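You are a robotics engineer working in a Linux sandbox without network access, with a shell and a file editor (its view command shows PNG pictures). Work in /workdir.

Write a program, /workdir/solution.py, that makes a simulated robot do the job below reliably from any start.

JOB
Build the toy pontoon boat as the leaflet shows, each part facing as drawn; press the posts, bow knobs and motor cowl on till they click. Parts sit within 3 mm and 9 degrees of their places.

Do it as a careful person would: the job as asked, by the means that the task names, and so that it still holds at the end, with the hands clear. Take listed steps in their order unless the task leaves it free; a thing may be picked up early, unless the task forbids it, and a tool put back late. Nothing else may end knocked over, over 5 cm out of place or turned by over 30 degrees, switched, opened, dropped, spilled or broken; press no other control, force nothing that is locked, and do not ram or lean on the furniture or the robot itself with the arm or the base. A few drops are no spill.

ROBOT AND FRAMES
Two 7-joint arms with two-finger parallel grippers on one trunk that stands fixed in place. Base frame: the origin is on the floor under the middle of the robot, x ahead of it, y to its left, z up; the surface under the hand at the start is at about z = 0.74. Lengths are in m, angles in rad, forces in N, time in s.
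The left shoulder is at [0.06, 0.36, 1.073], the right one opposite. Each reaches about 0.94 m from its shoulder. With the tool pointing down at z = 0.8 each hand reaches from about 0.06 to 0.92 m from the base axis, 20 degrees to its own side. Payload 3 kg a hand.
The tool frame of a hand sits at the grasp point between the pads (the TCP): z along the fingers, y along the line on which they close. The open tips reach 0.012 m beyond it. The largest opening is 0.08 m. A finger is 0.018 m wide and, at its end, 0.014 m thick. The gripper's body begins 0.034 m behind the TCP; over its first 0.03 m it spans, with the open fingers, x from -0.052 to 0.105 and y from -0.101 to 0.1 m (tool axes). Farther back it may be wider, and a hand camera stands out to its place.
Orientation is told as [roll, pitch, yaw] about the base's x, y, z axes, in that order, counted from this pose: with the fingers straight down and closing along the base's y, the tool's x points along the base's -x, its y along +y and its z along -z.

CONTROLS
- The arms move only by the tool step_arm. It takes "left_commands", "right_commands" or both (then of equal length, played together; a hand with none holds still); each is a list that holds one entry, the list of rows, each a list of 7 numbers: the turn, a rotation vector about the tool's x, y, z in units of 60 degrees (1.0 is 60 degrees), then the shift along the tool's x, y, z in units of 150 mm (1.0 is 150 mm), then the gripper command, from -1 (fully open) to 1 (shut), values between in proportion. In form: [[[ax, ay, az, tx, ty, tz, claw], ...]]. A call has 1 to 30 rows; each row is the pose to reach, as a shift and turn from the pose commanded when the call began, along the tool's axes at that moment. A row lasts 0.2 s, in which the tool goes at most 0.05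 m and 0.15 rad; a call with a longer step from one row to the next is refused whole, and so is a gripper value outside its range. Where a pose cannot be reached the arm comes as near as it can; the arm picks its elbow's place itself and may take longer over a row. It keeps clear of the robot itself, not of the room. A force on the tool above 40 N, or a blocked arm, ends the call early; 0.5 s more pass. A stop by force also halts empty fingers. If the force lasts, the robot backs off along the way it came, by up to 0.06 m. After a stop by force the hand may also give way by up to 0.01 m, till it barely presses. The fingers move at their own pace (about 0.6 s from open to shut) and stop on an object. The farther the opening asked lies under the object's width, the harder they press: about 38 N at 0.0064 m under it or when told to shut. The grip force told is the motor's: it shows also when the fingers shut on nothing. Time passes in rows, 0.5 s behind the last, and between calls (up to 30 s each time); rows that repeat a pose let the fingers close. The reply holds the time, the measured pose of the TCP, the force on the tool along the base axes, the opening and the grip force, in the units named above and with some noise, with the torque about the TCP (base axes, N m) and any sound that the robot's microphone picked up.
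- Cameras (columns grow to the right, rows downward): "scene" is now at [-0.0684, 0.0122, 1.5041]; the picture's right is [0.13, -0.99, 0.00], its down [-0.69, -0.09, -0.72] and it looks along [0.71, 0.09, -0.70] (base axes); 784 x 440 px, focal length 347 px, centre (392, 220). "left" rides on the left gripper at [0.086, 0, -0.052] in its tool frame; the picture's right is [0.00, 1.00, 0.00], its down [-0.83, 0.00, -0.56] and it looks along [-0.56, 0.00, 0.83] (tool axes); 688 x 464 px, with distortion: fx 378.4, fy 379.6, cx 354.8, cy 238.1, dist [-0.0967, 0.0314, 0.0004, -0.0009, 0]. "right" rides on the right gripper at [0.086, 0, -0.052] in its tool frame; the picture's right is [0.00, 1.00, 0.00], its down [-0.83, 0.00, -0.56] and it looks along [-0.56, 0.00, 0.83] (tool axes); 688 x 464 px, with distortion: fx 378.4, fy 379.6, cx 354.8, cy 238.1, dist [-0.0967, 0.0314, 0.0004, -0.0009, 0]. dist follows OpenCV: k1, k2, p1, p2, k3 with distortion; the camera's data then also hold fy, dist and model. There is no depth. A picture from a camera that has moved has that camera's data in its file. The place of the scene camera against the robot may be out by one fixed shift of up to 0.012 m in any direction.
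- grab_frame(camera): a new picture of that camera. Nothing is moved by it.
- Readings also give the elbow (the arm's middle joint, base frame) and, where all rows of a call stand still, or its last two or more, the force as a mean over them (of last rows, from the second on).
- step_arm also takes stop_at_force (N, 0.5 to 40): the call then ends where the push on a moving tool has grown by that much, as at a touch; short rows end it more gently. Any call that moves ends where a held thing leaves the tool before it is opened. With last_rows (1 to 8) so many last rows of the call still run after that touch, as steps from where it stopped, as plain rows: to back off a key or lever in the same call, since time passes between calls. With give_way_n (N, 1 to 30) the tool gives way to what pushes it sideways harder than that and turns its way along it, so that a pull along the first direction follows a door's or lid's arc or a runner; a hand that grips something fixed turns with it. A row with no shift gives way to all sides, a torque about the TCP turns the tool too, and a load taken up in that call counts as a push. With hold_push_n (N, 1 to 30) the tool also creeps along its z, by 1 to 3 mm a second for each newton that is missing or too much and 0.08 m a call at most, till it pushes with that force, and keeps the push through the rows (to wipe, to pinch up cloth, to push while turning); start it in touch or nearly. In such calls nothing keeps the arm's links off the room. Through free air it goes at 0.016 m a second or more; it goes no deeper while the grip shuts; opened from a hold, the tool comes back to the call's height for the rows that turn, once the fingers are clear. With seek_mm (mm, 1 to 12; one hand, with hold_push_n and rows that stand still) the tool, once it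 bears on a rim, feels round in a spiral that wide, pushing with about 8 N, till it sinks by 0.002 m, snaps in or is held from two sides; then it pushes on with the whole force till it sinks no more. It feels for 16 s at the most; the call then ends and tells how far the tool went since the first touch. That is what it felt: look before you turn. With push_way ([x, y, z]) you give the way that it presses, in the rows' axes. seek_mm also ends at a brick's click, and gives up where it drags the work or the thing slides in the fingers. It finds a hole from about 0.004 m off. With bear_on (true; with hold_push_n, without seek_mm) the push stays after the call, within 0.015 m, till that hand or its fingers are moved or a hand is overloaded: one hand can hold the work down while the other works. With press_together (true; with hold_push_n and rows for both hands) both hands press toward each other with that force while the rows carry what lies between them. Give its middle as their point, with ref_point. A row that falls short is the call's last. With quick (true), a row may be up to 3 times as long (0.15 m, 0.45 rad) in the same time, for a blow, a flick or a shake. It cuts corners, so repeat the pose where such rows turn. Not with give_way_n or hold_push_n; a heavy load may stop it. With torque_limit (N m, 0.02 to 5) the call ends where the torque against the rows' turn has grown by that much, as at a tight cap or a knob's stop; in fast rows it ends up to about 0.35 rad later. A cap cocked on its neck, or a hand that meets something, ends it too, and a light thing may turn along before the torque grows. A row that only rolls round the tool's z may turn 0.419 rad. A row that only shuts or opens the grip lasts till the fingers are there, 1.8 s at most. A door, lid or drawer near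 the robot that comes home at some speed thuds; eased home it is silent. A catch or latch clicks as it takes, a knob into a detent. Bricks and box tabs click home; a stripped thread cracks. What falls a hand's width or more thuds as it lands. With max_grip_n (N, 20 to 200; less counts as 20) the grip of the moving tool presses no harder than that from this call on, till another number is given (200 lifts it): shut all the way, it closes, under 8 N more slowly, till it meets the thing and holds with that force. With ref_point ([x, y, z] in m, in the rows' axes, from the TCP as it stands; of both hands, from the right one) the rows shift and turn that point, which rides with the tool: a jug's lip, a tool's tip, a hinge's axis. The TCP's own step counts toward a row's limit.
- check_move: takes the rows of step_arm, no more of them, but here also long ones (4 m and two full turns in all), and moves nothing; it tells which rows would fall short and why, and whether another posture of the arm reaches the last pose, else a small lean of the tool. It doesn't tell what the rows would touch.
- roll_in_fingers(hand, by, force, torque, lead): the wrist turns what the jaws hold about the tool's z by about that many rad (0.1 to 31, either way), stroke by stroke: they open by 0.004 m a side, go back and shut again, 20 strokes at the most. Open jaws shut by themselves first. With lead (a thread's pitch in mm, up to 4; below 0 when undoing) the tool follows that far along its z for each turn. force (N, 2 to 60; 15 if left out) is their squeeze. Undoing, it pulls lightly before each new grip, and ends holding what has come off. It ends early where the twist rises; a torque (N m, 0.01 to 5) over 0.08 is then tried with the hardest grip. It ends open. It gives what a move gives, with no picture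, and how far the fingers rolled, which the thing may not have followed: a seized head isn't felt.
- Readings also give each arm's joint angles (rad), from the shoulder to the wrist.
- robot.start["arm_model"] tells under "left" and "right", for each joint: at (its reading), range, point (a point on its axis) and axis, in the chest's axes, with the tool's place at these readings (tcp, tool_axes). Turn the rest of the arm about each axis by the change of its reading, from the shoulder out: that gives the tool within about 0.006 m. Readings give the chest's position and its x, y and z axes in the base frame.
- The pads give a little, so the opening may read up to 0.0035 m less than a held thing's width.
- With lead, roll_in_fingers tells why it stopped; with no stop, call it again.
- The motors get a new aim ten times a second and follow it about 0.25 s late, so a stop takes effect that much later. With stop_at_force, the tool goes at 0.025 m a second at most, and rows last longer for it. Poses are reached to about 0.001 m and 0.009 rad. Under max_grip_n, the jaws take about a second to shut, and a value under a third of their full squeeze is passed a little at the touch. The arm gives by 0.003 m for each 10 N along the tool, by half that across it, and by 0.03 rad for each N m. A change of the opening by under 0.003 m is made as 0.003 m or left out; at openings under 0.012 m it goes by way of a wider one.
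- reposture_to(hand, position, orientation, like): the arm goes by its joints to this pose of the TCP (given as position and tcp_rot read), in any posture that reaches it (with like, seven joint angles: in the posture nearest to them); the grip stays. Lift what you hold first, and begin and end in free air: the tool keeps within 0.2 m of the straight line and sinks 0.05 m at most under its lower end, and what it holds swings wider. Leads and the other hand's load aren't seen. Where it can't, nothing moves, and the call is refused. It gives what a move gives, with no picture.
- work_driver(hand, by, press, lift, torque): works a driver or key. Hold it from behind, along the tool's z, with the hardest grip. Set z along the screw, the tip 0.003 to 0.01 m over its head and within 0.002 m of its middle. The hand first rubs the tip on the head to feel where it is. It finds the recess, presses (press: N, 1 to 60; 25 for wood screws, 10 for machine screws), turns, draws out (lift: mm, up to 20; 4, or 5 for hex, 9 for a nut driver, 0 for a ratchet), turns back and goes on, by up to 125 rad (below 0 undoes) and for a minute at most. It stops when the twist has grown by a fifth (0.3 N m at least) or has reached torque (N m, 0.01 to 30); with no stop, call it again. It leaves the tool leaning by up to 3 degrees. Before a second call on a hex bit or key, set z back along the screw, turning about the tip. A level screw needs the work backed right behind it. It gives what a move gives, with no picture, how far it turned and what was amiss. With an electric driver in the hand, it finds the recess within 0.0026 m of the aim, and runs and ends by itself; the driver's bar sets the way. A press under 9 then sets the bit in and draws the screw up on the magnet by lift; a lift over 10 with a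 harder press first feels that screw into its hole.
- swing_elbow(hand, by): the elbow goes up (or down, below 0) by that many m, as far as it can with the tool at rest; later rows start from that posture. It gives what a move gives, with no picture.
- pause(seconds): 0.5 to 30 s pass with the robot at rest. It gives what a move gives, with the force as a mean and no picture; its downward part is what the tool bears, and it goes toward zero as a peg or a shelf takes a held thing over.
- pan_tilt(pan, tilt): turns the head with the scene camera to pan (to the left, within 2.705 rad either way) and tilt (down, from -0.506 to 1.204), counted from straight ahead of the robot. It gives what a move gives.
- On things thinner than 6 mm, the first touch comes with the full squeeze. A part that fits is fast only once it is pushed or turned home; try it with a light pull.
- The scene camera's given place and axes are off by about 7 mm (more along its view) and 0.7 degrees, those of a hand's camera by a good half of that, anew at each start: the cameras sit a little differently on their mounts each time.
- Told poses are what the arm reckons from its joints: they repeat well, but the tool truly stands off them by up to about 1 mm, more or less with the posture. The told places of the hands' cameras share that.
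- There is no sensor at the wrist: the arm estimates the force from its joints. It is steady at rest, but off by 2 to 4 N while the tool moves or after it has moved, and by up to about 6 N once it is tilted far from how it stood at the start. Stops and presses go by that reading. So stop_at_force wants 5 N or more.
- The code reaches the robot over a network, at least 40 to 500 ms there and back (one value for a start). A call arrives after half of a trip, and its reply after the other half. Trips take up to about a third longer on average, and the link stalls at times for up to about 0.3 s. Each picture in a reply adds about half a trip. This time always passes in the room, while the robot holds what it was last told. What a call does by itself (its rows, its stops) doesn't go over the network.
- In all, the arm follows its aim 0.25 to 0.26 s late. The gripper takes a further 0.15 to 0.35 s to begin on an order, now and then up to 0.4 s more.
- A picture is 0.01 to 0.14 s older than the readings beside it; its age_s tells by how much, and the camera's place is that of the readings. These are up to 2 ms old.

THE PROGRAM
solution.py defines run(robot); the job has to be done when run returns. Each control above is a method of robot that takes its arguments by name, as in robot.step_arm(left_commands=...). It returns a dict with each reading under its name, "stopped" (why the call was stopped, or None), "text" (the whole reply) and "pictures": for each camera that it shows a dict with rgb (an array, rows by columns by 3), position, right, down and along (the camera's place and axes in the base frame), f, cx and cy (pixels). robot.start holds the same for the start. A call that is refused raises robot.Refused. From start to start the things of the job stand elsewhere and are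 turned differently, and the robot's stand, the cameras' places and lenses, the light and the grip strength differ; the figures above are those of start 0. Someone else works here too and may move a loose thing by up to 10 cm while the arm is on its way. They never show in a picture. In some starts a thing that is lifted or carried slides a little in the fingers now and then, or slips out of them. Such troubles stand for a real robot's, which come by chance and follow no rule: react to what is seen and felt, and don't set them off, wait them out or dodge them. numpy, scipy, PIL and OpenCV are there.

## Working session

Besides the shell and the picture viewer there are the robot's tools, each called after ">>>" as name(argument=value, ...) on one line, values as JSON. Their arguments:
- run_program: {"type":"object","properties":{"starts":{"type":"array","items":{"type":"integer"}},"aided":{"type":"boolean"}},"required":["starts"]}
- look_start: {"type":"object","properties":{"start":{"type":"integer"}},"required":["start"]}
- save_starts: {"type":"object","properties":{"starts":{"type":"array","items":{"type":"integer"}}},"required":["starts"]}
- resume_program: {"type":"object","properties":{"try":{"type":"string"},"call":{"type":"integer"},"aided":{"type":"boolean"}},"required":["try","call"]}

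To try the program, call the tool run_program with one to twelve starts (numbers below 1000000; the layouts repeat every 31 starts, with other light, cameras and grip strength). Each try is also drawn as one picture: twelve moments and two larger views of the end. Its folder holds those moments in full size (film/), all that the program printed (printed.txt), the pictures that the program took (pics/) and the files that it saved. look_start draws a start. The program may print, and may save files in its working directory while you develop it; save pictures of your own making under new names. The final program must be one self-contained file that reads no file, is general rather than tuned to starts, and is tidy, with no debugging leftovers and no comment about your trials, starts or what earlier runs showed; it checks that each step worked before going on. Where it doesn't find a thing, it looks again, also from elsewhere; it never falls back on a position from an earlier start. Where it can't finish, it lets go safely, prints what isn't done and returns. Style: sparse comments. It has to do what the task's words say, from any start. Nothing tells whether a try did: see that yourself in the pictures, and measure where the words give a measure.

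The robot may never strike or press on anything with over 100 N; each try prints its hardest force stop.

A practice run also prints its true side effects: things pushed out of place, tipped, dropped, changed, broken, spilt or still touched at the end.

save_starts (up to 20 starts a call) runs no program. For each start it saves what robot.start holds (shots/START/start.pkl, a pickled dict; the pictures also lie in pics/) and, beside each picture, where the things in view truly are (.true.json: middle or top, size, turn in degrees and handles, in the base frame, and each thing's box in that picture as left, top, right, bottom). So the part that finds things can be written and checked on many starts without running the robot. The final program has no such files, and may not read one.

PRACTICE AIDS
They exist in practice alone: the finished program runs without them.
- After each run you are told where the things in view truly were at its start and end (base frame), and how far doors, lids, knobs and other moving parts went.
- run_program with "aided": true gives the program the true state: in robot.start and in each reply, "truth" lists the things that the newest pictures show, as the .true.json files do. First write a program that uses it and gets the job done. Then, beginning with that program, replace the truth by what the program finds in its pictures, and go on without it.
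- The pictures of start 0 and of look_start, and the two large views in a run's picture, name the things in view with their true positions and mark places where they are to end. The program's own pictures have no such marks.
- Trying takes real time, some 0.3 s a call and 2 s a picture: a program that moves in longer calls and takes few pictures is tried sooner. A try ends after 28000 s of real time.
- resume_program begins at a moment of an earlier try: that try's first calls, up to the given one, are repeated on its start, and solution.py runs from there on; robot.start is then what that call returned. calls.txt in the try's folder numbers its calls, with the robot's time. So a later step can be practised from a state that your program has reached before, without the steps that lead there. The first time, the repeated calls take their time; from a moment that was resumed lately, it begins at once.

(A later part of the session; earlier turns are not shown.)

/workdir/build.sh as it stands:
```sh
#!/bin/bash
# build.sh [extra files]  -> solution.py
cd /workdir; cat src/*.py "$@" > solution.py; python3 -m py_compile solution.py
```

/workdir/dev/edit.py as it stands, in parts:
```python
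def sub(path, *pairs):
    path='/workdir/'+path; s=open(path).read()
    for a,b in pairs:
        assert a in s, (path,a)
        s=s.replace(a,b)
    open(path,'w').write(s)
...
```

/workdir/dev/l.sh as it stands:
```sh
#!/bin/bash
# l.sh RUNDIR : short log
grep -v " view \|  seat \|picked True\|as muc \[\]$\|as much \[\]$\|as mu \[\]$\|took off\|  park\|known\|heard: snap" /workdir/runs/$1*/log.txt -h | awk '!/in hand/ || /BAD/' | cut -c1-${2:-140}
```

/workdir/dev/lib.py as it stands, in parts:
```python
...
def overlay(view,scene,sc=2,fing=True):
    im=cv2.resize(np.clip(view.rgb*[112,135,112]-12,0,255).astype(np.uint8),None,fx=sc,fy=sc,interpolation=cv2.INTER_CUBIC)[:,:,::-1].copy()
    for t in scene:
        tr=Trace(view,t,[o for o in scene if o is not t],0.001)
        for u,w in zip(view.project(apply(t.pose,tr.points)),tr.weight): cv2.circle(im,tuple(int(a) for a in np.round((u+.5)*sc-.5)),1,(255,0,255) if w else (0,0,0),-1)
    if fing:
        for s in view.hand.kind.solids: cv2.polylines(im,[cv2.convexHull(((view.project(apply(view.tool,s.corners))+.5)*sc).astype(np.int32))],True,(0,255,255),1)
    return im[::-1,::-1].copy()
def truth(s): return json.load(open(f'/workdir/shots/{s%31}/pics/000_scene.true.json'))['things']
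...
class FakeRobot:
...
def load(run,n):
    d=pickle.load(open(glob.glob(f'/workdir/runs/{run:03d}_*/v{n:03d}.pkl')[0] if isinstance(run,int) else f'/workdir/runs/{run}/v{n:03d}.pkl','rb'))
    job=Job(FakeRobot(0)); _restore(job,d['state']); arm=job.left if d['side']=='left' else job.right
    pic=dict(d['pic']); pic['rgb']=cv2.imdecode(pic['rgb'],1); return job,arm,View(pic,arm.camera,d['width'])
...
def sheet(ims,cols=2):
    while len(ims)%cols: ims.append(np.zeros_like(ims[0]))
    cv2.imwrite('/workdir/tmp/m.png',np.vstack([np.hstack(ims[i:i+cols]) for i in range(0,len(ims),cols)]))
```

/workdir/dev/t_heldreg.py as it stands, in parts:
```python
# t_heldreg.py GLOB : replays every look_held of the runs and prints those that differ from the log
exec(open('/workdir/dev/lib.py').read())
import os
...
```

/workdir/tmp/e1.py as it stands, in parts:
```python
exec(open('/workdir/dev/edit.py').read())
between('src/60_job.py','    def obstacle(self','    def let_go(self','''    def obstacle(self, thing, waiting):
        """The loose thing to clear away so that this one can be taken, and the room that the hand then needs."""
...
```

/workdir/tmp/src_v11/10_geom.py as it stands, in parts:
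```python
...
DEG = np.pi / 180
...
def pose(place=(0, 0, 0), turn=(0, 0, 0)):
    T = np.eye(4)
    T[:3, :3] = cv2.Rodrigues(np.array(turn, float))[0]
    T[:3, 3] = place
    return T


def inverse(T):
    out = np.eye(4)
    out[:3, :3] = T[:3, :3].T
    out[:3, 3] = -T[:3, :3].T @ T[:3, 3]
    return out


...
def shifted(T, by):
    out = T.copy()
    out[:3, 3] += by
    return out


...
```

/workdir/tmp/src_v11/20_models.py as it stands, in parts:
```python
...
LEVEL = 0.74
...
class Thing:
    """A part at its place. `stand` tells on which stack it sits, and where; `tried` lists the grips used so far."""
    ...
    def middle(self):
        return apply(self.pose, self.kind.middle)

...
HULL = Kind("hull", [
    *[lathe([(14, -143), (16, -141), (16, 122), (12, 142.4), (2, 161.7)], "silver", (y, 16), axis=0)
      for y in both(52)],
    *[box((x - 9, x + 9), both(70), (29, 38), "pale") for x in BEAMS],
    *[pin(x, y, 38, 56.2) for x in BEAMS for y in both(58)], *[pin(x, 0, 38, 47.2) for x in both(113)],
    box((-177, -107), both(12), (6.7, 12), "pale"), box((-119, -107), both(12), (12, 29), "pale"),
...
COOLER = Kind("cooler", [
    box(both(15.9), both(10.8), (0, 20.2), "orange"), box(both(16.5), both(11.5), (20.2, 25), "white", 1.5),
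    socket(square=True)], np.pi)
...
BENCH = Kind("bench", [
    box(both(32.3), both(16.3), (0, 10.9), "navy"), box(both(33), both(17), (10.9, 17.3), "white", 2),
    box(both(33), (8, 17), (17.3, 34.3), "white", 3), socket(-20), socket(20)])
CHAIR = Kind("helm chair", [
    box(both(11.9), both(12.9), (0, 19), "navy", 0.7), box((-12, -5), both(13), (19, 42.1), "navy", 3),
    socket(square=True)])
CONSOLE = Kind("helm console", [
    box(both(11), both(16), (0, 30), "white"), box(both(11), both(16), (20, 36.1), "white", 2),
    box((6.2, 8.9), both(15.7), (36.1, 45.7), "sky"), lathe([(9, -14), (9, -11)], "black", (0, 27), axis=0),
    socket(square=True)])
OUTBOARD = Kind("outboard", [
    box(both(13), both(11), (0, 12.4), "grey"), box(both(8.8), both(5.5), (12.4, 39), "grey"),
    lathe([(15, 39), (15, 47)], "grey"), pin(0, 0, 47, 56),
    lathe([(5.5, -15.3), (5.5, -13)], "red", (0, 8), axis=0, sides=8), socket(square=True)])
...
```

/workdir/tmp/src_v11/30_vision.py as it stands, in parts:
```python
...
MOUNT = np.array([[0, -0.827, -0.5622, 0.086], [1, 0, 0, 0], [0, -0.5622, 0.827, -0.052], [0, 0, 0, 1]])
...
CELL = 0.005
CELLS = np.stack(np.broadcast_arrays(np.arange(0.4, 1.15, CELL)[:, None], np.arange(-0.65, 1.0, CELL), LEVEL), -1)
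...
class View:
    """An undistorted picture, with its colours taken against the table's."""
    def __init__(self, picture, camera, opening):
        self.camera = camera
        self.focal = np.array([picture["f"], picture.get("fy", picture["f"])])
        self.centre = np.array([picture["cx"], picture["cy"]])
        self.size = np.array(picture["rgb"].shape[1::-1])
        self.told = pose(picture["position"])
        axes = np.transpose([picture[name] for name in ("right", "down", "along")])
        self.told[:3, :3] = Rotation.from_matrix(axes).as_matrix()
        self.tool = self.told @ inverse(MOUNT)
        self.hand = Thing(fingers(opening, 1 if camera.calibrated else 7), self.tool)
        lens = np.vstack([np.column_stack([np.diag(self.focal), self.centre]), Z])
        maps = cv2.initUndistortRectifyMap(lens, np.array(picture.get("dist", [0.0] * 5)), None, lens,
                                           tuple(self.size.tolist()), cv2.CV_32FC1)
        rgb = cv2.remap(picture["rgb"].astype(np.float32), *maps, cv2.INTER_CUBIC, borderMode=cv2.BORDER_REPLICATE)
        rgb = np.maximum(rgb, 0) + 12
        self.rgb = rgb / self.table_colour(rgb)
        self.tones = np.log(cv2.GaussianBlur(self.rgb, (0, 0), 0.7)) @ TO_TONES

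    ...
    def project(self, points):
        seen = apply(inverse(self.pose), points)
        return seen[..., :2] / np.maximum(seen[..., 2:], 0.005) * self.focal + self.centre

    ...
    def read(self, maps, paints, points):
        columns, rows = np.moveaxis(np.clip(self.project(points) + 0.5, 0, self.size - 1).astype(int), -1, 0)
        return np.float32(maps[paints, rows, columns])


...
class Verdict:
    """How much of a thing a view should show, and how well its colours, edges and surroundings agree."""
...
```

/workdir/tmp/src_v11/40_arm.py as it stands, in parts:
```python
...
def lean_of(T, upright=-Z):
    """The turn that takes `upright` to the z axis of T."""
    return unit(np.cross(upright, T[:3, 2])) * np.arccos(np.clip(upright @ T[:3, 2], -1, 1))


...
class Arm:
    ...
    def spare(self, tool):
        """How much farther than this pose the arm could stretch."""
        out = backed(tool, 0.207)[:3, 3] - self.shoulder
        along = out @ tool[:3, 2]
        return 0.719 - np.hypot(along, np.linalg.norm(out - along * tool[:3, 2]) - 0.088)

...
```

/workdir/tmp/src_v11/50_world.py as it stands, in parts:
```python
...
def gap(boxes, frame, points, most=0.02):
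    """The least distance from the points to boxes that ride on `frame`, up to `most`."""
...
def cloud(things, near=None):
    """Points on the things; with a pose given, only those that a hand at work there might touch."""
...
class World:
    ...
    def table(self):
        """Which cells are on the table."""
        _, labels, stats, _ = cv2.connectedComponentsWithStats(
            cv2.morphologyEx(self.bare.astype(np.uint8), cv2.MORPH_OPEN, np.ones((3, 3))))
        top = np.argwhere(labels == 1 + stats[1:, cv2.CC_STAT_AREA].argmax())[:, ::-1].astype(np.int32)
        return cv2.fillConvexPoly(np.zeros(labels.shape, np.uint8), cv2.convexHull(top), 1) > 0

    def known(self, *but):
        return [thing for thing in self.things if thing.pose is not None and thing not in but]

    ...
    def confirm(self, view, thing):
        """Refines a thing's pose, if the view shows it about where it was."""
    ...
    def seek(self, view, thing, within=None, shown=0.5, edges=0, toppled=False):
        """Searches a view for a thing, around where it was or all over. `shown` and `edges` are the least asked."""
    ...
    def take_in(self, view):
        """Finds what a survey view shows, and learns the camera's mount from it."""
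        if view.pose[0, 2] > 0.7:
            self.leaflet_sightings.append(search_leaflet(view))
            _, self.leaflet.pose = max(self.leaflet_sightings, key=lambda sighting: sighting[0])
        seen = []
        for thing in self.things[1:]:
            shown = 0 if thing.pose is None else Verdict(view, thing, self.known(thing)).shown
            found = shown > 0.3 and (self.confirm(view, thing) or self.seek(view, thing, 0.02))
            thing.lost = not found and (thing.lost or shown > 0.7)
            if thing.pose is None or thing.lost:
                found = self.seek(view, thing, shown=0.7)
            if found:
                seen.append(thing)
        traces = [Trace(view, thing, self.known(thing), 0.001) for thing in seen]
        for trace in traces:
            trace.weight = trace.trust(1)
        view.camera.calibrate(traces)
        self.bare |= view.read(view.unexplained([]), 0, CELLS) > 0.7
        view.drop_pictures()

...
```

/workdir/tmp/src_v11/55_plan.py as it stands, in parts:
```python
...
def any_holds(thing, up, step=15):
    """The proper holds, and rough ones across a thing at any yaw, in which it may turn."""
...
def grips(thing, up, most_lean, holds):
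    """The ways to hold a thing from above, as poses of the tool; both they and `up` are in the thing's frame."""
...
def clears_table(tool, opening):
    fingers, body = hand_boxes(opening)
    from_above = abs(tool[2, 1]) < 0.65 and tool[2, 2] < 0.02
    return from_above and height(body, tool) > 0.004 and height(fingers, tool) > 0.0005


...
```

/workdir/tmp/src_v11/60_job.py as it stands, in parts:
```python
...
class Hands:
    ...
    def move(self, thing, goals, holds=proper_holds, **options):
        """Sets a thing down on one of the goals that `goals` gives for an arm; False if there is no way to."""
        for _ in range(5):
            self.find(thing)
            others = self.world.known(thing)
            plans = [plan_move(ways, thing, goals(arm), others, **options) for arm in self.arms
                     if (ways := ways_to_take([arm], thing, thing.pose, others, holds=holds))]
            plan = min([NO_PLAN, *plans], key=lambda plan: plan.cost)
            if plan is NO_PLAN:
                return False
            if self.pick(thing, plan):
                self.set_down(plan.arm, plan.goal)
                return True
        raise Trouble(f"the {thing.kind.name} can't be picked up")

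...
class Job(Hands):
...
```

View /workdir/tmp/m.png

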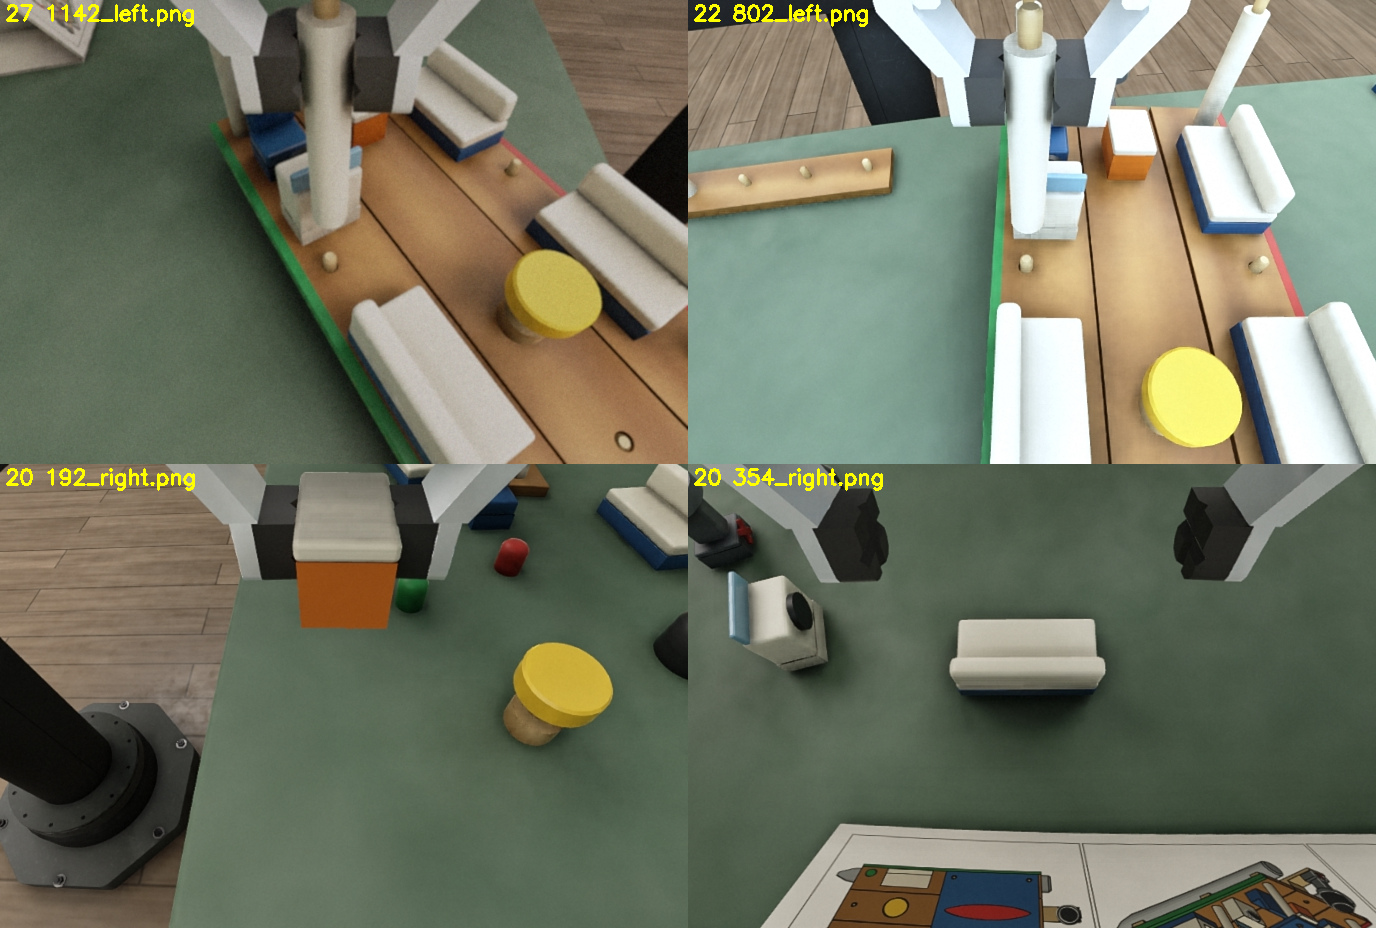

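```bash
cd /workdir && cat runs/039_start27/pics/994_left.json | head -c 700; echo; cat > tmp/a.py <<'E'
exec(open('/workdir/dev/lib.py').read())
fs=sorted(glob.glob('/workdir/runs/039_start27/pics/*.json'),key=lambda p:int(p.split('/')[-1].split('_')[0]))
out=[]
for f in fs[:110]:
    j=json.load(open(f))
    if 'scene' in f: continue
    T=pose(j['position']); T[:3,:3]=np.transpose([j[k] for k in('right','down','along')]); t=T@inverse(MOUNT)
    out.append('%s(%d,%d,%d|%d)'%(f.split('/')[-1][:-5].replace('_left','L').replace('_right','R'),*(t[:3,3]*1e3),np.linalg.norm(lean_of(t))/DEG))
print(' '.join(out[16:]))
E
timeout 100 python3 tmp/a.py
```

```text
{"position": [0.4589, -0.1061, 0.8431], "right": [0.0248, 0.9997, -0.0016], "down": [0.829, -0.0197, 0.5589], "along": [0.5586, -0.0152, -0.8293], "f": 378.4, "cx": 354.8, "cy": 238.1, "fy": 379.6, "dist": [-0.0967, 0.0314, 0.0004, -0.0009, 0], "model": "radial", "age_s": 0.038}
047L(638,235,850|0) 051L(637,235,794|0) 063L(635,744,825|0) 071L(810,602,846|10) 077L(810,603,791|10) 084L(549,250,820|10) 093L(679,174,918|0) 095L(678,173,918|0) 099L(679,174,918|0) 103L(619,149,1060|22) 105L(599,519,1041|5) 108L(640,620,1020|0) 110L(679,299,909|0) 112L(679,300,910|0) 115L(680,300,910|0) 117L(680,299,910|0) 121L(579,79,999|7) 124R(658,-121,918|0) 127R(660,-121,918|0) 129R(659,-121,919|0) 134L(660,474,844|0) 137L(659,475,790|0) 146L(790,629,820|0) 154L(778,369,845|0) 158L(778,368,789|0) 166L(690,185,820|0) 174L(690,279,852|0) 179L(689,280,796|0) 188L(695,244,826|0) 196L(695,245,852|0) 199L(696,245,796|0) 206L(694,245,826|0) 214L(694,244,852|0) 219L(695,244,796|0) 227L(694,244,826|0) 234L(694,245,852|0) 240L(696,244,796|0) 246L(694,244,826|0) 255L(800,135,868|0) 260L(801,135,813|0) 268L(670,486,844|0) 277L(692,164,843|0) 282L(696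,164,790|0) 292L(654,485,834|0) 294L(654,485,806|0) 300L(654,486,832|0) 302L(654,485,807|0) 309L(653,486,831|0) 311L(654,484,807|0) 317L(654,485,832|0) 319L(653,485,806|0) 323L(654,485,833|0) 325L(654,485,806|0) 331L(653,486,832|0) 334L(653,485,807|0) 340L(653,486,832|1) 342L(652,486,806|0) 346L(652,486,832|1) 348L(653,487,807|2) 354L(652,486,832|2) 356L(652,487,806|2) 361L(652,486,833|2) 363L(653,487,807|2) 369L(653,486,832|1) 371L(653,486,807|2) 384L(792,169,992|0) 386L(789,169,992|0) 389L(790,170,992|0) 393L(790,169,845|0) 396L(790,169,789|0) 402L(654,485,831|0) 404L(653,486,805|0) 410L(653,486,861|0) 412L(790,630,846|0) 418L(789,630,789|0) 427L(778,625,992|0) 429L(778,624,992|0) 431L(779,625,992|0) 435L(791,632,845|0) 440L(791,630,790|0) 446L(693,514,840|0) 448L(694,516,815|0) 457L(694,515,869|0) 459L(549,248,843|0) 465L(551,248,790|0) 472L(611,459,840|0) 474L(611,458,815|0) 482L(611,460,868|0) 485R(807,-219,850|20) 491R(808,-221,796|20) 500R(616,235,826|20) 510L(615,234,849|0) 514L(614,235,793|0)
```

```bash
cd /workdir && cat > tmp/b.py <<'E'
import cv2,numpy as np
ims=[cv2.resize(cv2.imread('/workdir/runs/039_start20/pics/%s_right.png'%n)[::-1,::-1],None,fx=.6,fy=.6) for n in (354,357)]
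cv2.imwrite('/workdir/tmp/m.png',np.hstack(ims))
E
python3 tmp/b.py; tail -8 runs/039_start20/calls.txt
```

```text
315 607.0 s step_arm
316 609.0 s step_arm
317 610.9 s step_arm
318 612.8 s step_arm
319 614.7 s step_arm
320 616.6 s step_arm
321 622.9 s step_arm
322 624.4 s step_arm
```

View /workdir/tmp/m.png

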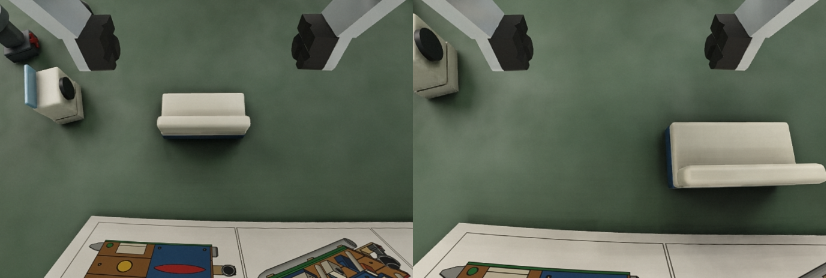

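```bash
cd /workdir && cat > dev/t_survey2.py <<'E'
# t_survey2.py RUN...: replays the survey of any run from its pics; prints the history of things that end far from the truth
exec(open('/workdir/dev/lib.py').read())
import os
def survey_pics(run):
    if os.path.exists(f'/workdir/runs/{run}/v001.pkl'):
        for n in range(1,15):
            d=pickle.load(open(f'/workdir/runs/{run}/v{n:03d}.pkl','rb')); pic=dict(d['pic']); pic['rgb']=cv2.imdecode(pic['rgb'],1); yield d['side'],pic
        return
    fs=[f for f in sorted(glob.glob(f'/workdir/runs/{run}/pics/*.json'),key=lambda p:int(p.split('/')[-1].split('_')[0])) if '/000_' not in f and 'scene' not in f]
    for f in fs[:14]:
        pic=json.load(open(f)); pic['rgb']=cv2.imread(f[:-4]+'png')[:,:,::-1].copy(); yield ('left' if 'left' in f else 'right'),pic
def replay(run,keep=None):
    job=Job(FakeRobot(0)); w=job.world; hist={t:[] for t in w.things}
    for n,(side,pic) in enumerate(survey_pics(run)):
        arm=job.left if side=='left' else job.right
        v=View(pic,arm.camera,.08)
        if keep is not None: v.drop_pictures=lambda:None; keep.append(v)
        w.take_in(v)
        for t in w.things[1:]:
            seen=any(tr.thing is t and tr.view is v for tr in arm.camera.traces)
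            hist[t].append('-' if t.pose is None else '%s%d,%d'%('+' if seen else '?' if t.lost else ' ',*(t.middle[:2]*1e3)))
    for a in job.arms: a.camera.calibrated=True
    return job,hist
if __name__=='__main__':
  for run in sys.argv[1:]:
    job,hist=replay(run); print('==',run)
    for t,h in hist.items():
        marks=''.join(x[0] if x[0]!=' ' else '.' for x in h)
        places=list(dict.fromkeys((round(int(x[1:].split(',')[0]),-1),round(int(x[1:].split(',')[1]),-1)) for x in h if x!='-'))
        if h: print('  %-18s %s'%(t.kind.name,marks),places)
E
(timeout 280 python3 dev/t_survey2.py 039_start27 > tmp/h1.txt 2>&1 & timeout 280 python3 dev/t_survey2.py 038_start104 037_start64 > tmp/h2.txt 2>&1; wait); cat tmp/h1.txt; grep "==\|cooler\|chair" tmp/h2.txt
```

```text
== 039_start27
  hull               ++..++.++..... [(810, 140), (820, 140)]
  post rack          -------+.+..++ [(630, 30), (630, 40)]
  canopy             -+.+++++...... [(640, 240), (640, 230)]
  red edged plank    -+++.......... [(810, 600)]
  green edged plank  -+.++.+....... [(660, 480)]
  middle plank       ++.+++++...... [(760, 370), (770, 370)]
  bench              +.......+++++. [(880, -90)]
  bench              +.......++++++ [(760, -90)]
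  bench              -------+++.+++ [(700, -50)]
  toy table          -------+.+++++ [(670, -180), (670, -170)]
  helm chair         +...???+...... [(680, 180), (680, 170)]
  cooler             +.......+++++. [(800, -220), (810, -220)]
  helm console       +.......+++++. [(810, -160), (820, -170), (810, -170), (820, -160)]
  outboard           --------+.++.+ [(730, -310), (730, -320)]
  motor cowl         -------+++++++ [(730, -200)]
  red bow knob       -------+.+..++ [(540, -110), (550, -110)]
  green bow knob     -------+.+..+. [(550, -70), (550, -60)]
== 038_start104
  helm chair         +.......++++++ [(780, -200), (790, -200)]
  cooler             ---------+...? [(500, -190)]
== 037_start64
  helm chair         +??????+...... [(680, 190), (680, 180), (670, 180)]
  cooler             --------++++.. [(860, -290), (870, -280)]
```

```bash
cd /workdir && cat > tmp/a.py <<'E'
__name__='x'
exec(open('/workdir/dev/t_survey2.py').read())
ims=[]
for run,kind,ns in (('039_start27',CHAIR,(0,7)),('038_start104',COOLER,(9,))):
    keep=[]; job,hist=replay(run,keep); w=job.world; t=next(t for t in w.things if t.kind is kind)
    for n,v in enumerate(keep):
        vd=Verdict(v,t,w.known(t))
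        if vd.shown>.1: print(run,n,vs(vd))
    for n in ns:
        v=keep[n]; im=overlay(v,[t],4,False); c=((v.size-1-v.project(t.middle))*4).astype(int)
        ims.append(cv2.copyMakeBorder(im,200,200,200,200,0)[c[1]:c[1]+400,c[0]:c[0]+400])
    o=min((o for o in w.known(t)),key=lambda o:gap(t.kind.bounds,t.pose,cloud([o]),.05)); print('nearest',o.kind.name,gap(t.kind.bounds,t.pose,cloud([o]),.05))
    c=((t.middle-CELLS[0,0])/CELL).round().astype(int); print('on table',w.table[c[0],c[1]])
sheet(ims,3)
E
timeout 400 python3 tmp/a.py
```

```text
039_start27 0 sh0.81 c0.85 p0.85 e0.65 f1.00 s2.00 True
039_start27 1 sh0.45 c0.80 p0.81 e0.18 f1.00 s1.48 False
039_start27 4 sh0.95 c0.66 p0.66 e0.28 f0.90 s1.38 False
039_start27 5 sh0.92 c0.60 p0.61 e0.19 f1.00 s1.29 False
039_start27 6 sh0.94 c0.71 p0.72 e0.15 f0.96 s1.35 False
039_start27 7 sh0.94 c0.86 p0.86 e0.49 f0.93 s1.82 False
039_start27 12 sh0.19 c0.99 p0.99 e0.11 f1.00 s1.61 False
nearest canopy 0.0
on table True
038_start104 7 sh0.23 c0.09 p0.12 e0.17 f0.38 s0.44 False
038_start104 9 sh1.00 c0.98 p0.51 e0.72 f0.40 s1.90 False
038_start104 13 sh1.00 c0.22 p0.07 e0.18 f0.25 s0.53 False
nearest leaflet 0.05
on table False
```

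View /workdir/tmp/m.png

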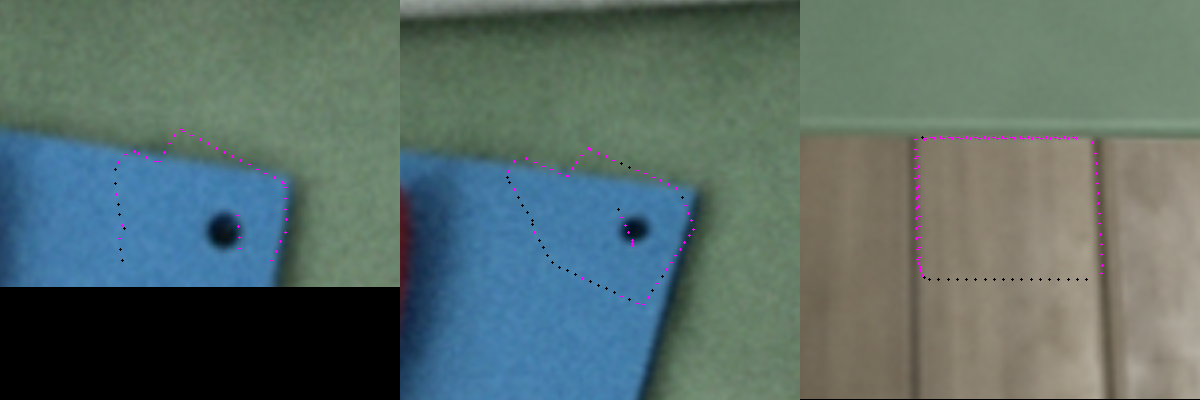

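```bash
cd /workdir && ./build.sh dev/hooks.py
```

```text
(no output)
```

>>> run_program(starts=[27])

```text
start 27: the program ran to its end; ended at 1453 s after 822 calls; force stops 0; side effects: none; picture: runs/040_start27/film.png
truly, at the start (base frame, m): boat hull middle [0.815, 0.137, 0.768], turned -86.0 degrees; middle plank middle [0.765, 0.37, 0.749], turned -3.0 degrees; red edged plank middle [0.812, 0.603, 0.749], turned 4.0 degrees; green edged plank middle [0.661, 0.476, 0.749], turned 3.0 degrees; toy bench middle [0.698, -0.053, 0.757], turned -91.0 degrees; toy bench middle [0.765, -0.093, 0.757], turned -110.0 degrees; toy bench middle [0.885, -0.091, 0.757], turned -97.0 degrees; helm console middle [0.815, -0.168, 0.763], turned -120.0 degrees; helm chair middle [0.661, -0.121, 0.761], turned -112.0 degrees; toy table middle [0.671, -0.176, 0.756], turned -82.0 degrees; toy cooler middle [0.81, -0.221, 0.752], turned -81.0 degrees; toy outboard middle [0.734, -0.317, 0.768], turned -109.0 degrees; boat canopy middle [0.639, 0.236, 0.75], turned -9.0 degrees; motor cowl middle [0.734, -0.202, 0.752], turned -119.0 degrees; red bow knob middle [0.546, -0.108, 0.748], turned -96.0 degrees; green bow knob middle [0.552, -0.067, 0.748], turned -63.0 degrees
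truly, at the end (base frame, m): boat hull middle [0.691, 0.235, 0.768], turned -6.0 degrees; middle plank middle [0.699, 0.234, 0.787], turned -6.0 degrees; red edged plank middle [0.704, 0.284, 0.787], turned -6.0 degrees; green edged plank middle [0.694, 0.184, 0.787], turned -6.0 degrees; toy bench middle [0.645, 0.292, 0.804], turned -6.0 degrees; toy bench middle [0.762, 0.28, 0.804], turned -6.0 degrees; toy bench middle [0.751, 0.177, 0.804], turned 174.0 degrees; helm console middle [0.659, 0.19, 0.81], turned -6.0 degrees; helm chair middle [0.615, 0.195, 0.808], turned -6.0 degrees; toy table middle [0.757, 0.228, 0.803], turned -86.0 degrees; toy cooler middle [0.62, 0.243, 0.799], turned 174.0 degrees; toy outboard middle [0.536, 0.25, 0.78], turned -6.0 degrees; boat canopy middle [0.639, 0.24, 0.873], turned 174.0 degrees; motor cowl middle [0.537, 0.25, 0.811], turned 57.0 degrees; red bow knob middle [0.817, 0.28, 0.796], turned -115.0 degrees; green bow knob middle [0.806, 0.164, 0.796], turned 68.0 degrees
```

```bash
cd /workdir && cp tmp/final_v11.py solution.py && dev/l.sh 040_start27 175 | grep -v "check True\|push 26.*True" | awk -F'[][]' '$2<=480' | head -70; grep -n -B4 -A6 "40 N\|above" runs/040_start27/log.txt | cut -c1-190 | head -30
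```

```text
[31] pick canopy left at [637. 236. 740.] yaw 171 cost 4.58 lean 0 open 40 grip [ 0.  0. 20.] to [635. 740. 740.] -90  
[54] pick hull left at [815. 129. 740.] yaw -86 cost 1.21 lean 0 open 34 grip [ -7. -12.  38.] to [700. 235. 740.] -5  
[75] STEP 0 middle plank
[75] pick middle plank left at [764. 370. 740.] yaw -3 cost 0.00 lean 0 open 65 grip [ 0.  0. 15.] to [700. 235. 778.] -5  
[97]    push 10 N to -0.4 False
[101] STEP 1 green edged plank
[101] pick green edged plank left at [660. 475. 740.] yaw 3 cost 0.00 lean 0 open 65 grip [ 0.  0. 15.] to [696. 185. 785.] -5  
[115]     step_arm stopped in row 13 (left hand): the held thing left the tool; the comma 0.0 0.08 [0.6983, 0.1933, 0.8401] [0.4982, -0.5994, 1.0297] []
[115] TROUBLE the green edged plank has slipped out
[116] STEP 1 green edged plank
[116] HUNT green edged plank
[123]    rummaged 30 5 green edged plank True [692. 204. 794.] [0.   0.31 0.95] 0.88/0.90 0.96/0.91 0.92/0.73
[123] pick green edged plank left at [692. 206. 786.] yaw -5 cost 3.37 lean 18 open 58 grip [30. -0. 15.] to [690. 435. 740.] 180  
[144] pick green edged plank left at [690. 435. 740.] yaw 180 cost 0.00 lean 0 open 65 grip [ 0.  0. 15.] to [696. 185. 785.] -5  
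[165]    push 10 N to 0.1 False
[169] STEP 2 red edged plank
[169] pick red edged plank left at [811. 604. 740.] yaw 4 cost 0.35 lean 10 open 65 grip [ 0.    0.   16.38] to [704. 286. 784.] -5  
[189]    push 10 N to -0.6 False
[193] STEP 3 cooler
[193] pick cooler right at [ 809. -221.  740.] yaw 99 cost 2.45 lean 10 open 39 grip [ 0.    0.   20.38] to [ 580. -195.  740.] 90  
[212] pick cooler left at [ 580. -195.  740.] yaw 90 cost 0.00 lean 0 open 49 grip [ 0.  0. 19.] to [619. 243. 788.] -5  
[235]    push 10 N to 0.8 False
[239] STEP 4 toy table
[239] pick toy table left at [ 669. -177.  740.] yaw 2 cost 0.67 lean 10 open 48 grip [ 0.    0.   29.38] to [758. 231. 788.] -5  
[259]    push 10 N to -0.8 False
[263] STEP 5 bench
[263] pick bench left at [697. -53. 740.] yaw -90 cost 2.02 lean 0 open 76 grip [ 0.  0. 15.] to [785. 515. 740.] 30  
[284] pick bench left at [785. 515. 740.] yaw 30 cost 0.00 lean 0 open 25 grip [ 0.  12.5 31. ] to [643. 293. 788.] -5  
[305]    push 10 N to 0.3 False
[309] STEP 6 bench
[309] pick bench right at [763. -93. 740.] yaw -110 cost 2.33 lean 10 open 25 grip [ 0.   12.5  32.38] to [745.  20. 740.] -90  
[329] pick bench left at [745.  20. 740.] yaw -90 cost 0.18 lean 0 open 25 grip [ 0.  12.5 31. ] to [762. 283. 788.] -5  
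[352]    push 10 N to -0.5 False
[356] STEP 7 bench
[356]    obstacle helm console [ 814. -168.  763.]
[356] pick helm console right at [ 813. -169.  740.] yaw -120 cost 3.30 lean 0 open 48 grip [ 0.  0. 25.] to [ 620. -310.  740.] 0  
[377] pick bench right at [882. -92. 740.] yaw -97 cost 4.07 lean 30 open 80 grip [ 0.    0.   17.89] to [755.  35. 740.] -90  
[397] pick bench left at [755.  35. 740.] yaw -90 cost 0.27 lean 0 open 25 grip [ 0.  12.5 31. ] to [752. 180. 789.] 175  
[422]    push 10 N to 1.3 False
[426] STEP 8 helm chair
[426] pick helm chair left at [ 661. -121.  740.] yaw -113 cost 0.00 lean 0 open 23 grip [-8.5  0.  35. ] to [617. 194. 787.] -5  
[447]    push 10 N to -1.6 False
[451] STEP 9 helm console
[451] pick helm console right at [ 620. -310.  740.] yaw 0 cost 1.54 lean 10 open 48 grip [ 0.    0.   26.38] to [755.  45. 740.] 180  
[472] pick helm console left at [755.  45. 740.] yaw 180 cost 0.13 lean 0 open 48 grip [ 0.  0. 25.] to [662. 191. 788.] -5  
```

```bash
cd /workdir && cat > tmp/b.py <<'E'
import cv2,numpy as np
ims=[]
for n in (282,294,371,404):
    im=cv2.imread('/workdir/runs/039_start27/pics/%s_left.png'%n)[::-1,::-1].copy(); cv2.putText(im,str(n),(5,20),0,.7,(0,255,255),2); ims.append(im)
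cv2.imwrite('/workdir/tmp/m.png',np.vstack([np.hstack(ims[:2]),np.hstack(ims[2:])]))
E
python3 tmp/b.py
```

```text
(no output)
```

View /workdir/tmp/m.png

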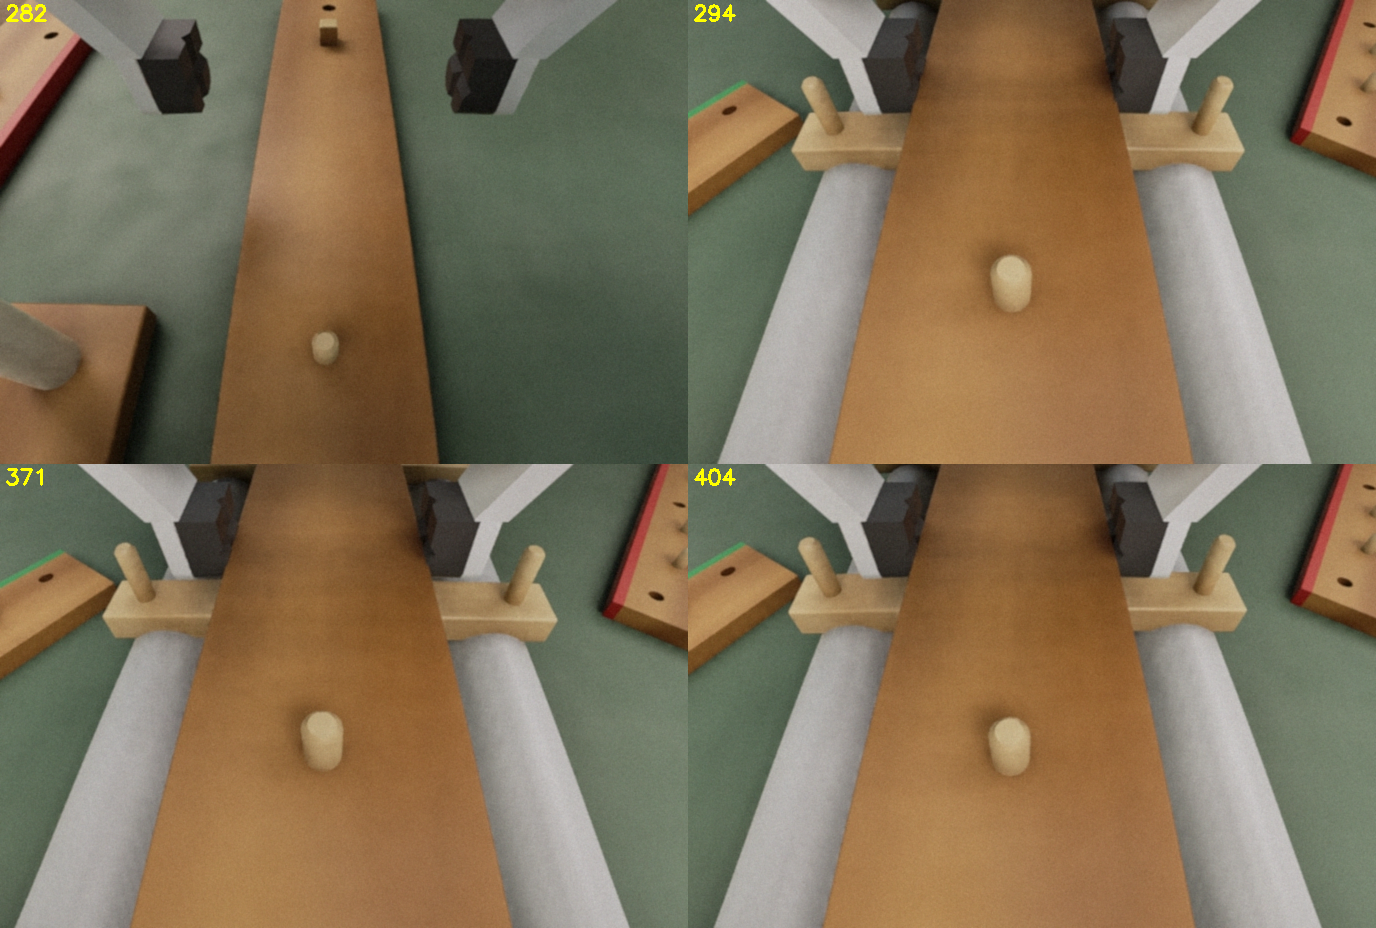

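```bash
cd /workdir && cat > tmp/a.py <<'E'
exec(open('/workdir/dev/lib.py').read())
fs=sorted(glob.glob('/workdir/runs/039_start27/pics/*.json'),key=lambda p:int(p.split('/')[-1].split('_')[0]))
out=[]
for f in fs[110:]:
    j=json.load(open(f))
    if 'scene' in f: continue
    T=pose(j['position']); T[:3,:3]=np.transpose([j[k] for k in('right','down','along')]); t=T@inverse(MOUNT)
    out.append('%s(%d,%d,%d)'%(f.split('/')[-1][:-5].replace('_left','L').replace('_right','R'),*(t[:3,3]*1e3)))
print(' '.join(out))
E
timeout 100 python3 tmp/a.py
```

```text
522L(698,409,845) 524L(699,421,845) 526L(700,420,818) 534L(698,420,875) 536L(669,-177,857) 541L(669,-176,804) 551L(620,534,855) 553L(621,534,829) 561L(620,533,886) 564L(696,-52,844) 569L(697,-52,789) 577L(780,163,820) 585L(780,177,860) 590L(780,177,806) 598L(634,400,857) 600L(635,402,832) 606L(635,402,888) 609R(766,-76,847) 615R(766,-77,792) 621R(580,-200,821) 629L(599,-215,859) 632L(597,-211,861) 637L(597,-211,806) 647L(568,497,859) 649L(567,497,831) 657L(568,496,888) 660R(813,-169,854) 665R(813,-169,800) 675R(619,-314,829) 682R(881,-91,848) 687R(882,-90,793) 693R(760,54,823) 702L(771,55,862) 707L(772,55,805) 715L(675,571,856) 717L(673,572,831) 726L(672,572,888) 728L(660,-113,865) 731L(662,-113,810) 740L(744,443,863) 742L(743,443,835) 748L(743,443,861) 750L(744,443,835) 756L(743,443,860) 758L(744,443,835) 766L(743,443,890) 769R(618,-313,855) 774R(620,-313,801) 783R(613,232,833) 791L(614,234,853) 796L(613,235,799) 807L(611,235,921) 809L(611,235,920) 812L(612,233,921) 815L(556,291,854) 820L(557,289,798) 829L(597,262,838) 836L(614,334,964) 838L(613,246,921) 842L(615,246,921) 845L(641,235,853) 848L(642,235,797) 857L(636,230,858) 864L(644,230,921) 866L(643,230,921) 869L(645,229,920) 872L(628,229,854) 877L(628,228,799) 885L(713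,485,850) 887L(712,487,824) 893L(713,487,851) 895L(712,487,825) 901L(712,488,851) 903L(713,487,824) 912L(714,486,880) 916R(732,-314,873) 921R(732,-315,818) 930R(754,40,852) 938L(752,38,874) 943L(754,39,818) 951L(746,355,835) 953L(747,354,808) 961L(747,354,864) 963L(550,-66,844) 967L(550,-67,791) 977L(632,613,846) 979L(637,613,817) 989L(542,-108,850) 994L(544,-108,790) 1001L(543,546,844) 1003L(544,549,843) 1005L(543,549,816) 1016R(729,-201,845) 1021R(733,-201,790) 1029R(615,-158,821) 1040L(616,-161,842) 1045L(615,-158,790) 1054L(746,354,852) 1056L(748,353,828) 1065L(658,480,1027) 1067L(660,481,1026) 1070L(662,481,1026) 1072L(629,103,900) 1077L(628,101,847) 1084L(766,428,894) 1086L(768,428,899) 1088L(768,427,903) 1090L(768,429,876) 1102L(629,56,902) 1107L(628,56,848) 1115L(672,363,890) 1117L(676,361,890) 1119L(675,362,864) 1130L(628,9,902) 1133L(630,11,848) 1142L(710,516,890) 1144L(709,517,865) 1154L(630,-36,900) 1160L(631,-35,847) 1169L(615,449,894) 1171L(615,448,865) 1181L(635,744,850) 1184L(635,744,795) 1192L(693,438,919) 1194L(694,438,896) 1203L(693,439,952)
```

```bash
cd /workdir && cat > tmp/e.py <<'E'
exec(open('/workdir/dev/edit.py').read())
sub('src/50_world.py',
('''            shown = 0 if thing.pose is None else Verdict(view, thing, self.known(thing)).shown
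            found = shown > 0.3 and (self.confirm(view, thing) or self.seek(view, thing, 0.02))
            thing.lost = not found and (thing.lost or shown > 0.7)
''','''            shown = 0 if thing.pose is None or thing.lost else Verdict(view, thing, self.known(thing)).shown
            found = shown > 0.3 and (self.confirm(view, thing) or self.seek(view, thing, 0.02))
            thing.lost |= not found and shown > 0.7
'''))
sub('src/60_job.py',
('''            for _ in range(5):
                if gap(HULL.bounds, yard.pose, cloud([thing]), 0.03) < 0.025:
''','''            for margin in (0.025, 0.005, 0.005, 0.005, 0.005):
                if gap(HULL.bounds, yard.pose, cloud([thing]), 0.03) < margin:
'''))
E
python3 tmp/e.py; cat > tmp/r.py <<'E'
exec(open('/workdir/dev/lib.py').read())
job=Job(FakeRobot(0)); arm=job.right
def holds_with(tips,rise=3):
    def holds(thing,up):
        for h,c in any_holds(thing,up):
            if h.by_tips:
                corners=1000*(thing.kind.corners-thing.kind.middle); L=np.ptp(corners@np.cross(up,c))
                h=h._replace(by_tips=tips(L),rise=rise)
            yield h,c
    return holds
V={'now':holds_with(lambda L:(8,16)),'L/2+4':holds_with(lambda L:(8,16,L/2+4)),'L/2+8':holds_with(lambda L:(8,16,L/2+8)),'L/2+8 r8':holds_with(lambda L:(8,16,L/2+8),8)}
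t=Thing(BENCH,pose((.918,-.051,LEVEL),-103*DEG*Z))
for k,h in V.items():
    gs=[g for g in grips(t,Z,50,h) if clears_table(t.pose@g.pose,g.width)]; g=max(gs,key=lambda g:arm.spare(t.pose@g.pose))
    print(k,'best spare %.1f'%(1e3*arm.spare(t.pose@g.pose)),g.pose[:3,3]*1e3,round(np.linalg.norm(lean_of(t.pose@g.pose))/DEG),g.width)
for kind in (BENCH,CONSOLE,COOLER,CHAIR,OUTBOARD):
    row=[]
    for k,h in V.items():
        t=Thing(kind,np.eye(4)); gs=[g for g in grips(t,Z,50,h) if clears_table(shifted(g.pose,LEVEL*Z),g.width) and g.pose[2,2]>-.9]; far=[]
        for yaw in range(0,360,20):
            lo,hi=.8,1.
            for _ in range(8):
                m=(lo+hi)/2; P=pose((.06+m,-.36,LEVEL),yaw*DEG*Z)
                if any(arm.spare(P@g.pose)>0 for g in gs): lo=m
                else: hi=m
            far.append(lo)
        row.append('%s %.0f/%.0f'%(k,1e3*min(far),1e3*np.mean(far)))
    print(kind.name,row,flush=True)
E
timeout 500 python3 tmp/r.py
```

```text
now best spare -9.0 [14.098 -8.139 22.748] 50 0.06084446541868945
L/2+4 best spare 10.8 [ 34.882 -20.139  22.748] 50 0.06084446541868945
L/2+8 best spare 14.1 [ 38.346 -22.139  22.748] 50 0.06084446541868945
L/2+8 r8 best spare 15.6 [ 38.346 -22.139  27.748] 50 0.06084446541868945
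bench ['now 900/906', 'L/2+4 912/924', 'L/2+8 916/928', 'L/2+8 r8 917/930']
helm console ['now 908/909', 'L/2+4 910/915', 'L/2+8 914/919', 'L/2+8 r8 916/921']
cooler ['now 905/905', 'L/2+4 909/912', 'L/2+8 913/916', 'L/2+8 r8 915/918']
helm chair ['now 909/909', 'L/2+4 910/912', 'L/2+8 914/916', 'L/2+8 r8 916/918']
outboard ['now 911/911', 'L/2+4 914/915', 'L/2+8 918/919', 'L/2+8 r8 920/920']
```

```bash
cd /workdir && sed -i 's/for h,c in any_holds(thing,up):/for h,c in square_holds(thing,up):/' tmp/r.py && timeout 500 python3 tmp/r.py
```

```text
now best spare -13.5 [ -0.    -16.     22.748] 50 0.066
L/2+4 best spare -9.7 [ -0.    -21.     22.748] 50 0.066
L/2+8 best spare -6.6 [ -0.    -25.     22.748] 50 0.066
L/2+8 r8 best spare -5.2 [ -0.    -25.     27.748] 50 0.066
bench ['now 889/903', 'L/2+4 904/913', 'L/2+8 907/917', 'L/2+8 r8 908/918']
helm console ['now 890/903', 'L/2+4 890/905', 'L/2+8 893/908', 'L/2+8 r8 895/910']
cooler ['now 888/900', 'L/2+4 891/902', 'L/2+8 895/906', 'L/2+8 r8 896/907']
helm chair ['now 891/902', 'L/2+4 891/903', 'L/2+8 893/906', 'L/2+8 r8 895/908']
outboard ['now 900/906', 'L/2+4 900/908', 'L/2+8 900/911', 'L/2+8 r8 900/913']
```

```bash
cd /workdir && ls shots | tr '\n' ' '; cat > tmp/a.py <<'E'
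__name__='x'
exec(open('/workdir/dev/t_survey2.py').read())
for run in sys.argv[1:]:
    job,hist=replay(run); w=job.world; s=int(run.split('start')[1]); bad=[]
    try: tr=truth(s)
    except OSError: tr=None
    for t in w.things[1:]:
        k=HULL if t is w.boat else t.kind; n=sum(x[0]=='+' for x in hist[t])
        if t.pose is None: bad.append(f'{k.name} UNSEEN'); continue
        c=[a for a in tr or [] if KN.get(a['name']) is k]
        d=min([np.linalg.norm(t.middle[:2]-a['centre'][:2]) for a in c] or [0])
        if t.lost or d>.015 or n<2: bad.append('%s %s off %.0f seen %d'%(k.name,'LOST' if t.lost else '',d*1e3,n))
    print(run,'' if tr else '(no truth)',bad,[len(a.camera.traces) for a in job.arms],flush=True)
E
R=($(ls -d runs/03[789]_* | xargs -n1 basename)); (timeout 570 python3 tmp/a.py ${R[@]:0:18} > tmp/h1.txt 2>&1 & timeout 570 python3 tmp/a.py $(printf '%s\n' ${R[@]:18} | tac) > tmp/h2.txt 2>&1; wait); echo; cat tmp/h1.txt tmp/h2.txt
```

```text
0 1 10 11 2 3 31 32 33 34 35 4 40 5 6 62 63 64 65 66 67 68 69 7 70 71 72 73 74 75 76 77 78 79 8 80 81 9 
037_start39  [] [37, 54]
037_start41  [] [28, 60]
037_start42  ['cooler LOST off 389 seen 1'] [37, 55]
037_start64  [] [33, 50]
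037_start68  [] [30, 60]
037_start70  [] [36, 57]
037_start72  [] [28, 55]
037_start76 (no truth) [] [36, 52]
037_start77 (no truth) [] [36, 54]
037_start79 (no truth) [] [34, 55]
039_start30 (no truth) [] [38, 57]
039_start29 (no truth) [] [35, 54]
039_start28 (no truth) [] [32, 56]
039_start27 (no truth) [] [36, 55]
039_start26 (no truth) [] [38, 56]
039_start25 (no truth) [] [32, 54]
039_start24 (no truth) [] [29, 52]
039_start23 (no truth) [] [35, 58]
039_start22 (no truth) ['middle plank LOST off 0 seen 2'] [35, 52]
```

```bash
cd /workdir && (timeout 560 python3 tmp/a.py 037_start80 037_start81 038_start100 038_start104 038_start44 038_start93 038_start94 038_start96 > tmp/h1.txt 2>&1 & (timeout 130 python3 dev/t_survey2.py 039_start27 039_start22 | grep "==\|chair\|middle"; timeout 420 python3 tmp/a.py 039_start21 039_start20 038_start97 038_start98 038_start46 038_start48) > tmp/h2.txt 2>&1; wait); cat tmp/h1.txt tmp/h2.txt
```

```text
037_start80 (no truth) ['cooler UNSEEN'] [36, 52]
037_start81 (no truth) [] [34, 54]
038_start100  [] [34, 54]
038_start104  ['cooler LOST off 390 seen 1'] [37, 53]
038_start44 (no truth) [] [35, 51]
038_start93  [] [39, 56]
038_start94  [] [36, 58]
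038_start96  [] [33, 59]
== 039_start27
  middle plank       ++.+++++...... [(760, 370), (770, 370)]
  helm chair         +...???+.+++++ [(680, 180), (680, 170), (660, -120)]
== 039_start22
  middle plank       -+.+?????????? [(700, 400)]
  helm chair         +.......+++++. [(840, -220), (840, -210), (830, -210)]
039_start21 (no truth) [] [35, 50]
039_start20 (no truth) [] [35, 57]
038_start97  [] [33, 57]
038_start98  [] [34, 54]
038_start46 (no truth) [] [37, 51]
038_start48 (no truth) ['middle plank LOST off 0 seen 3'] [32, 56]
```

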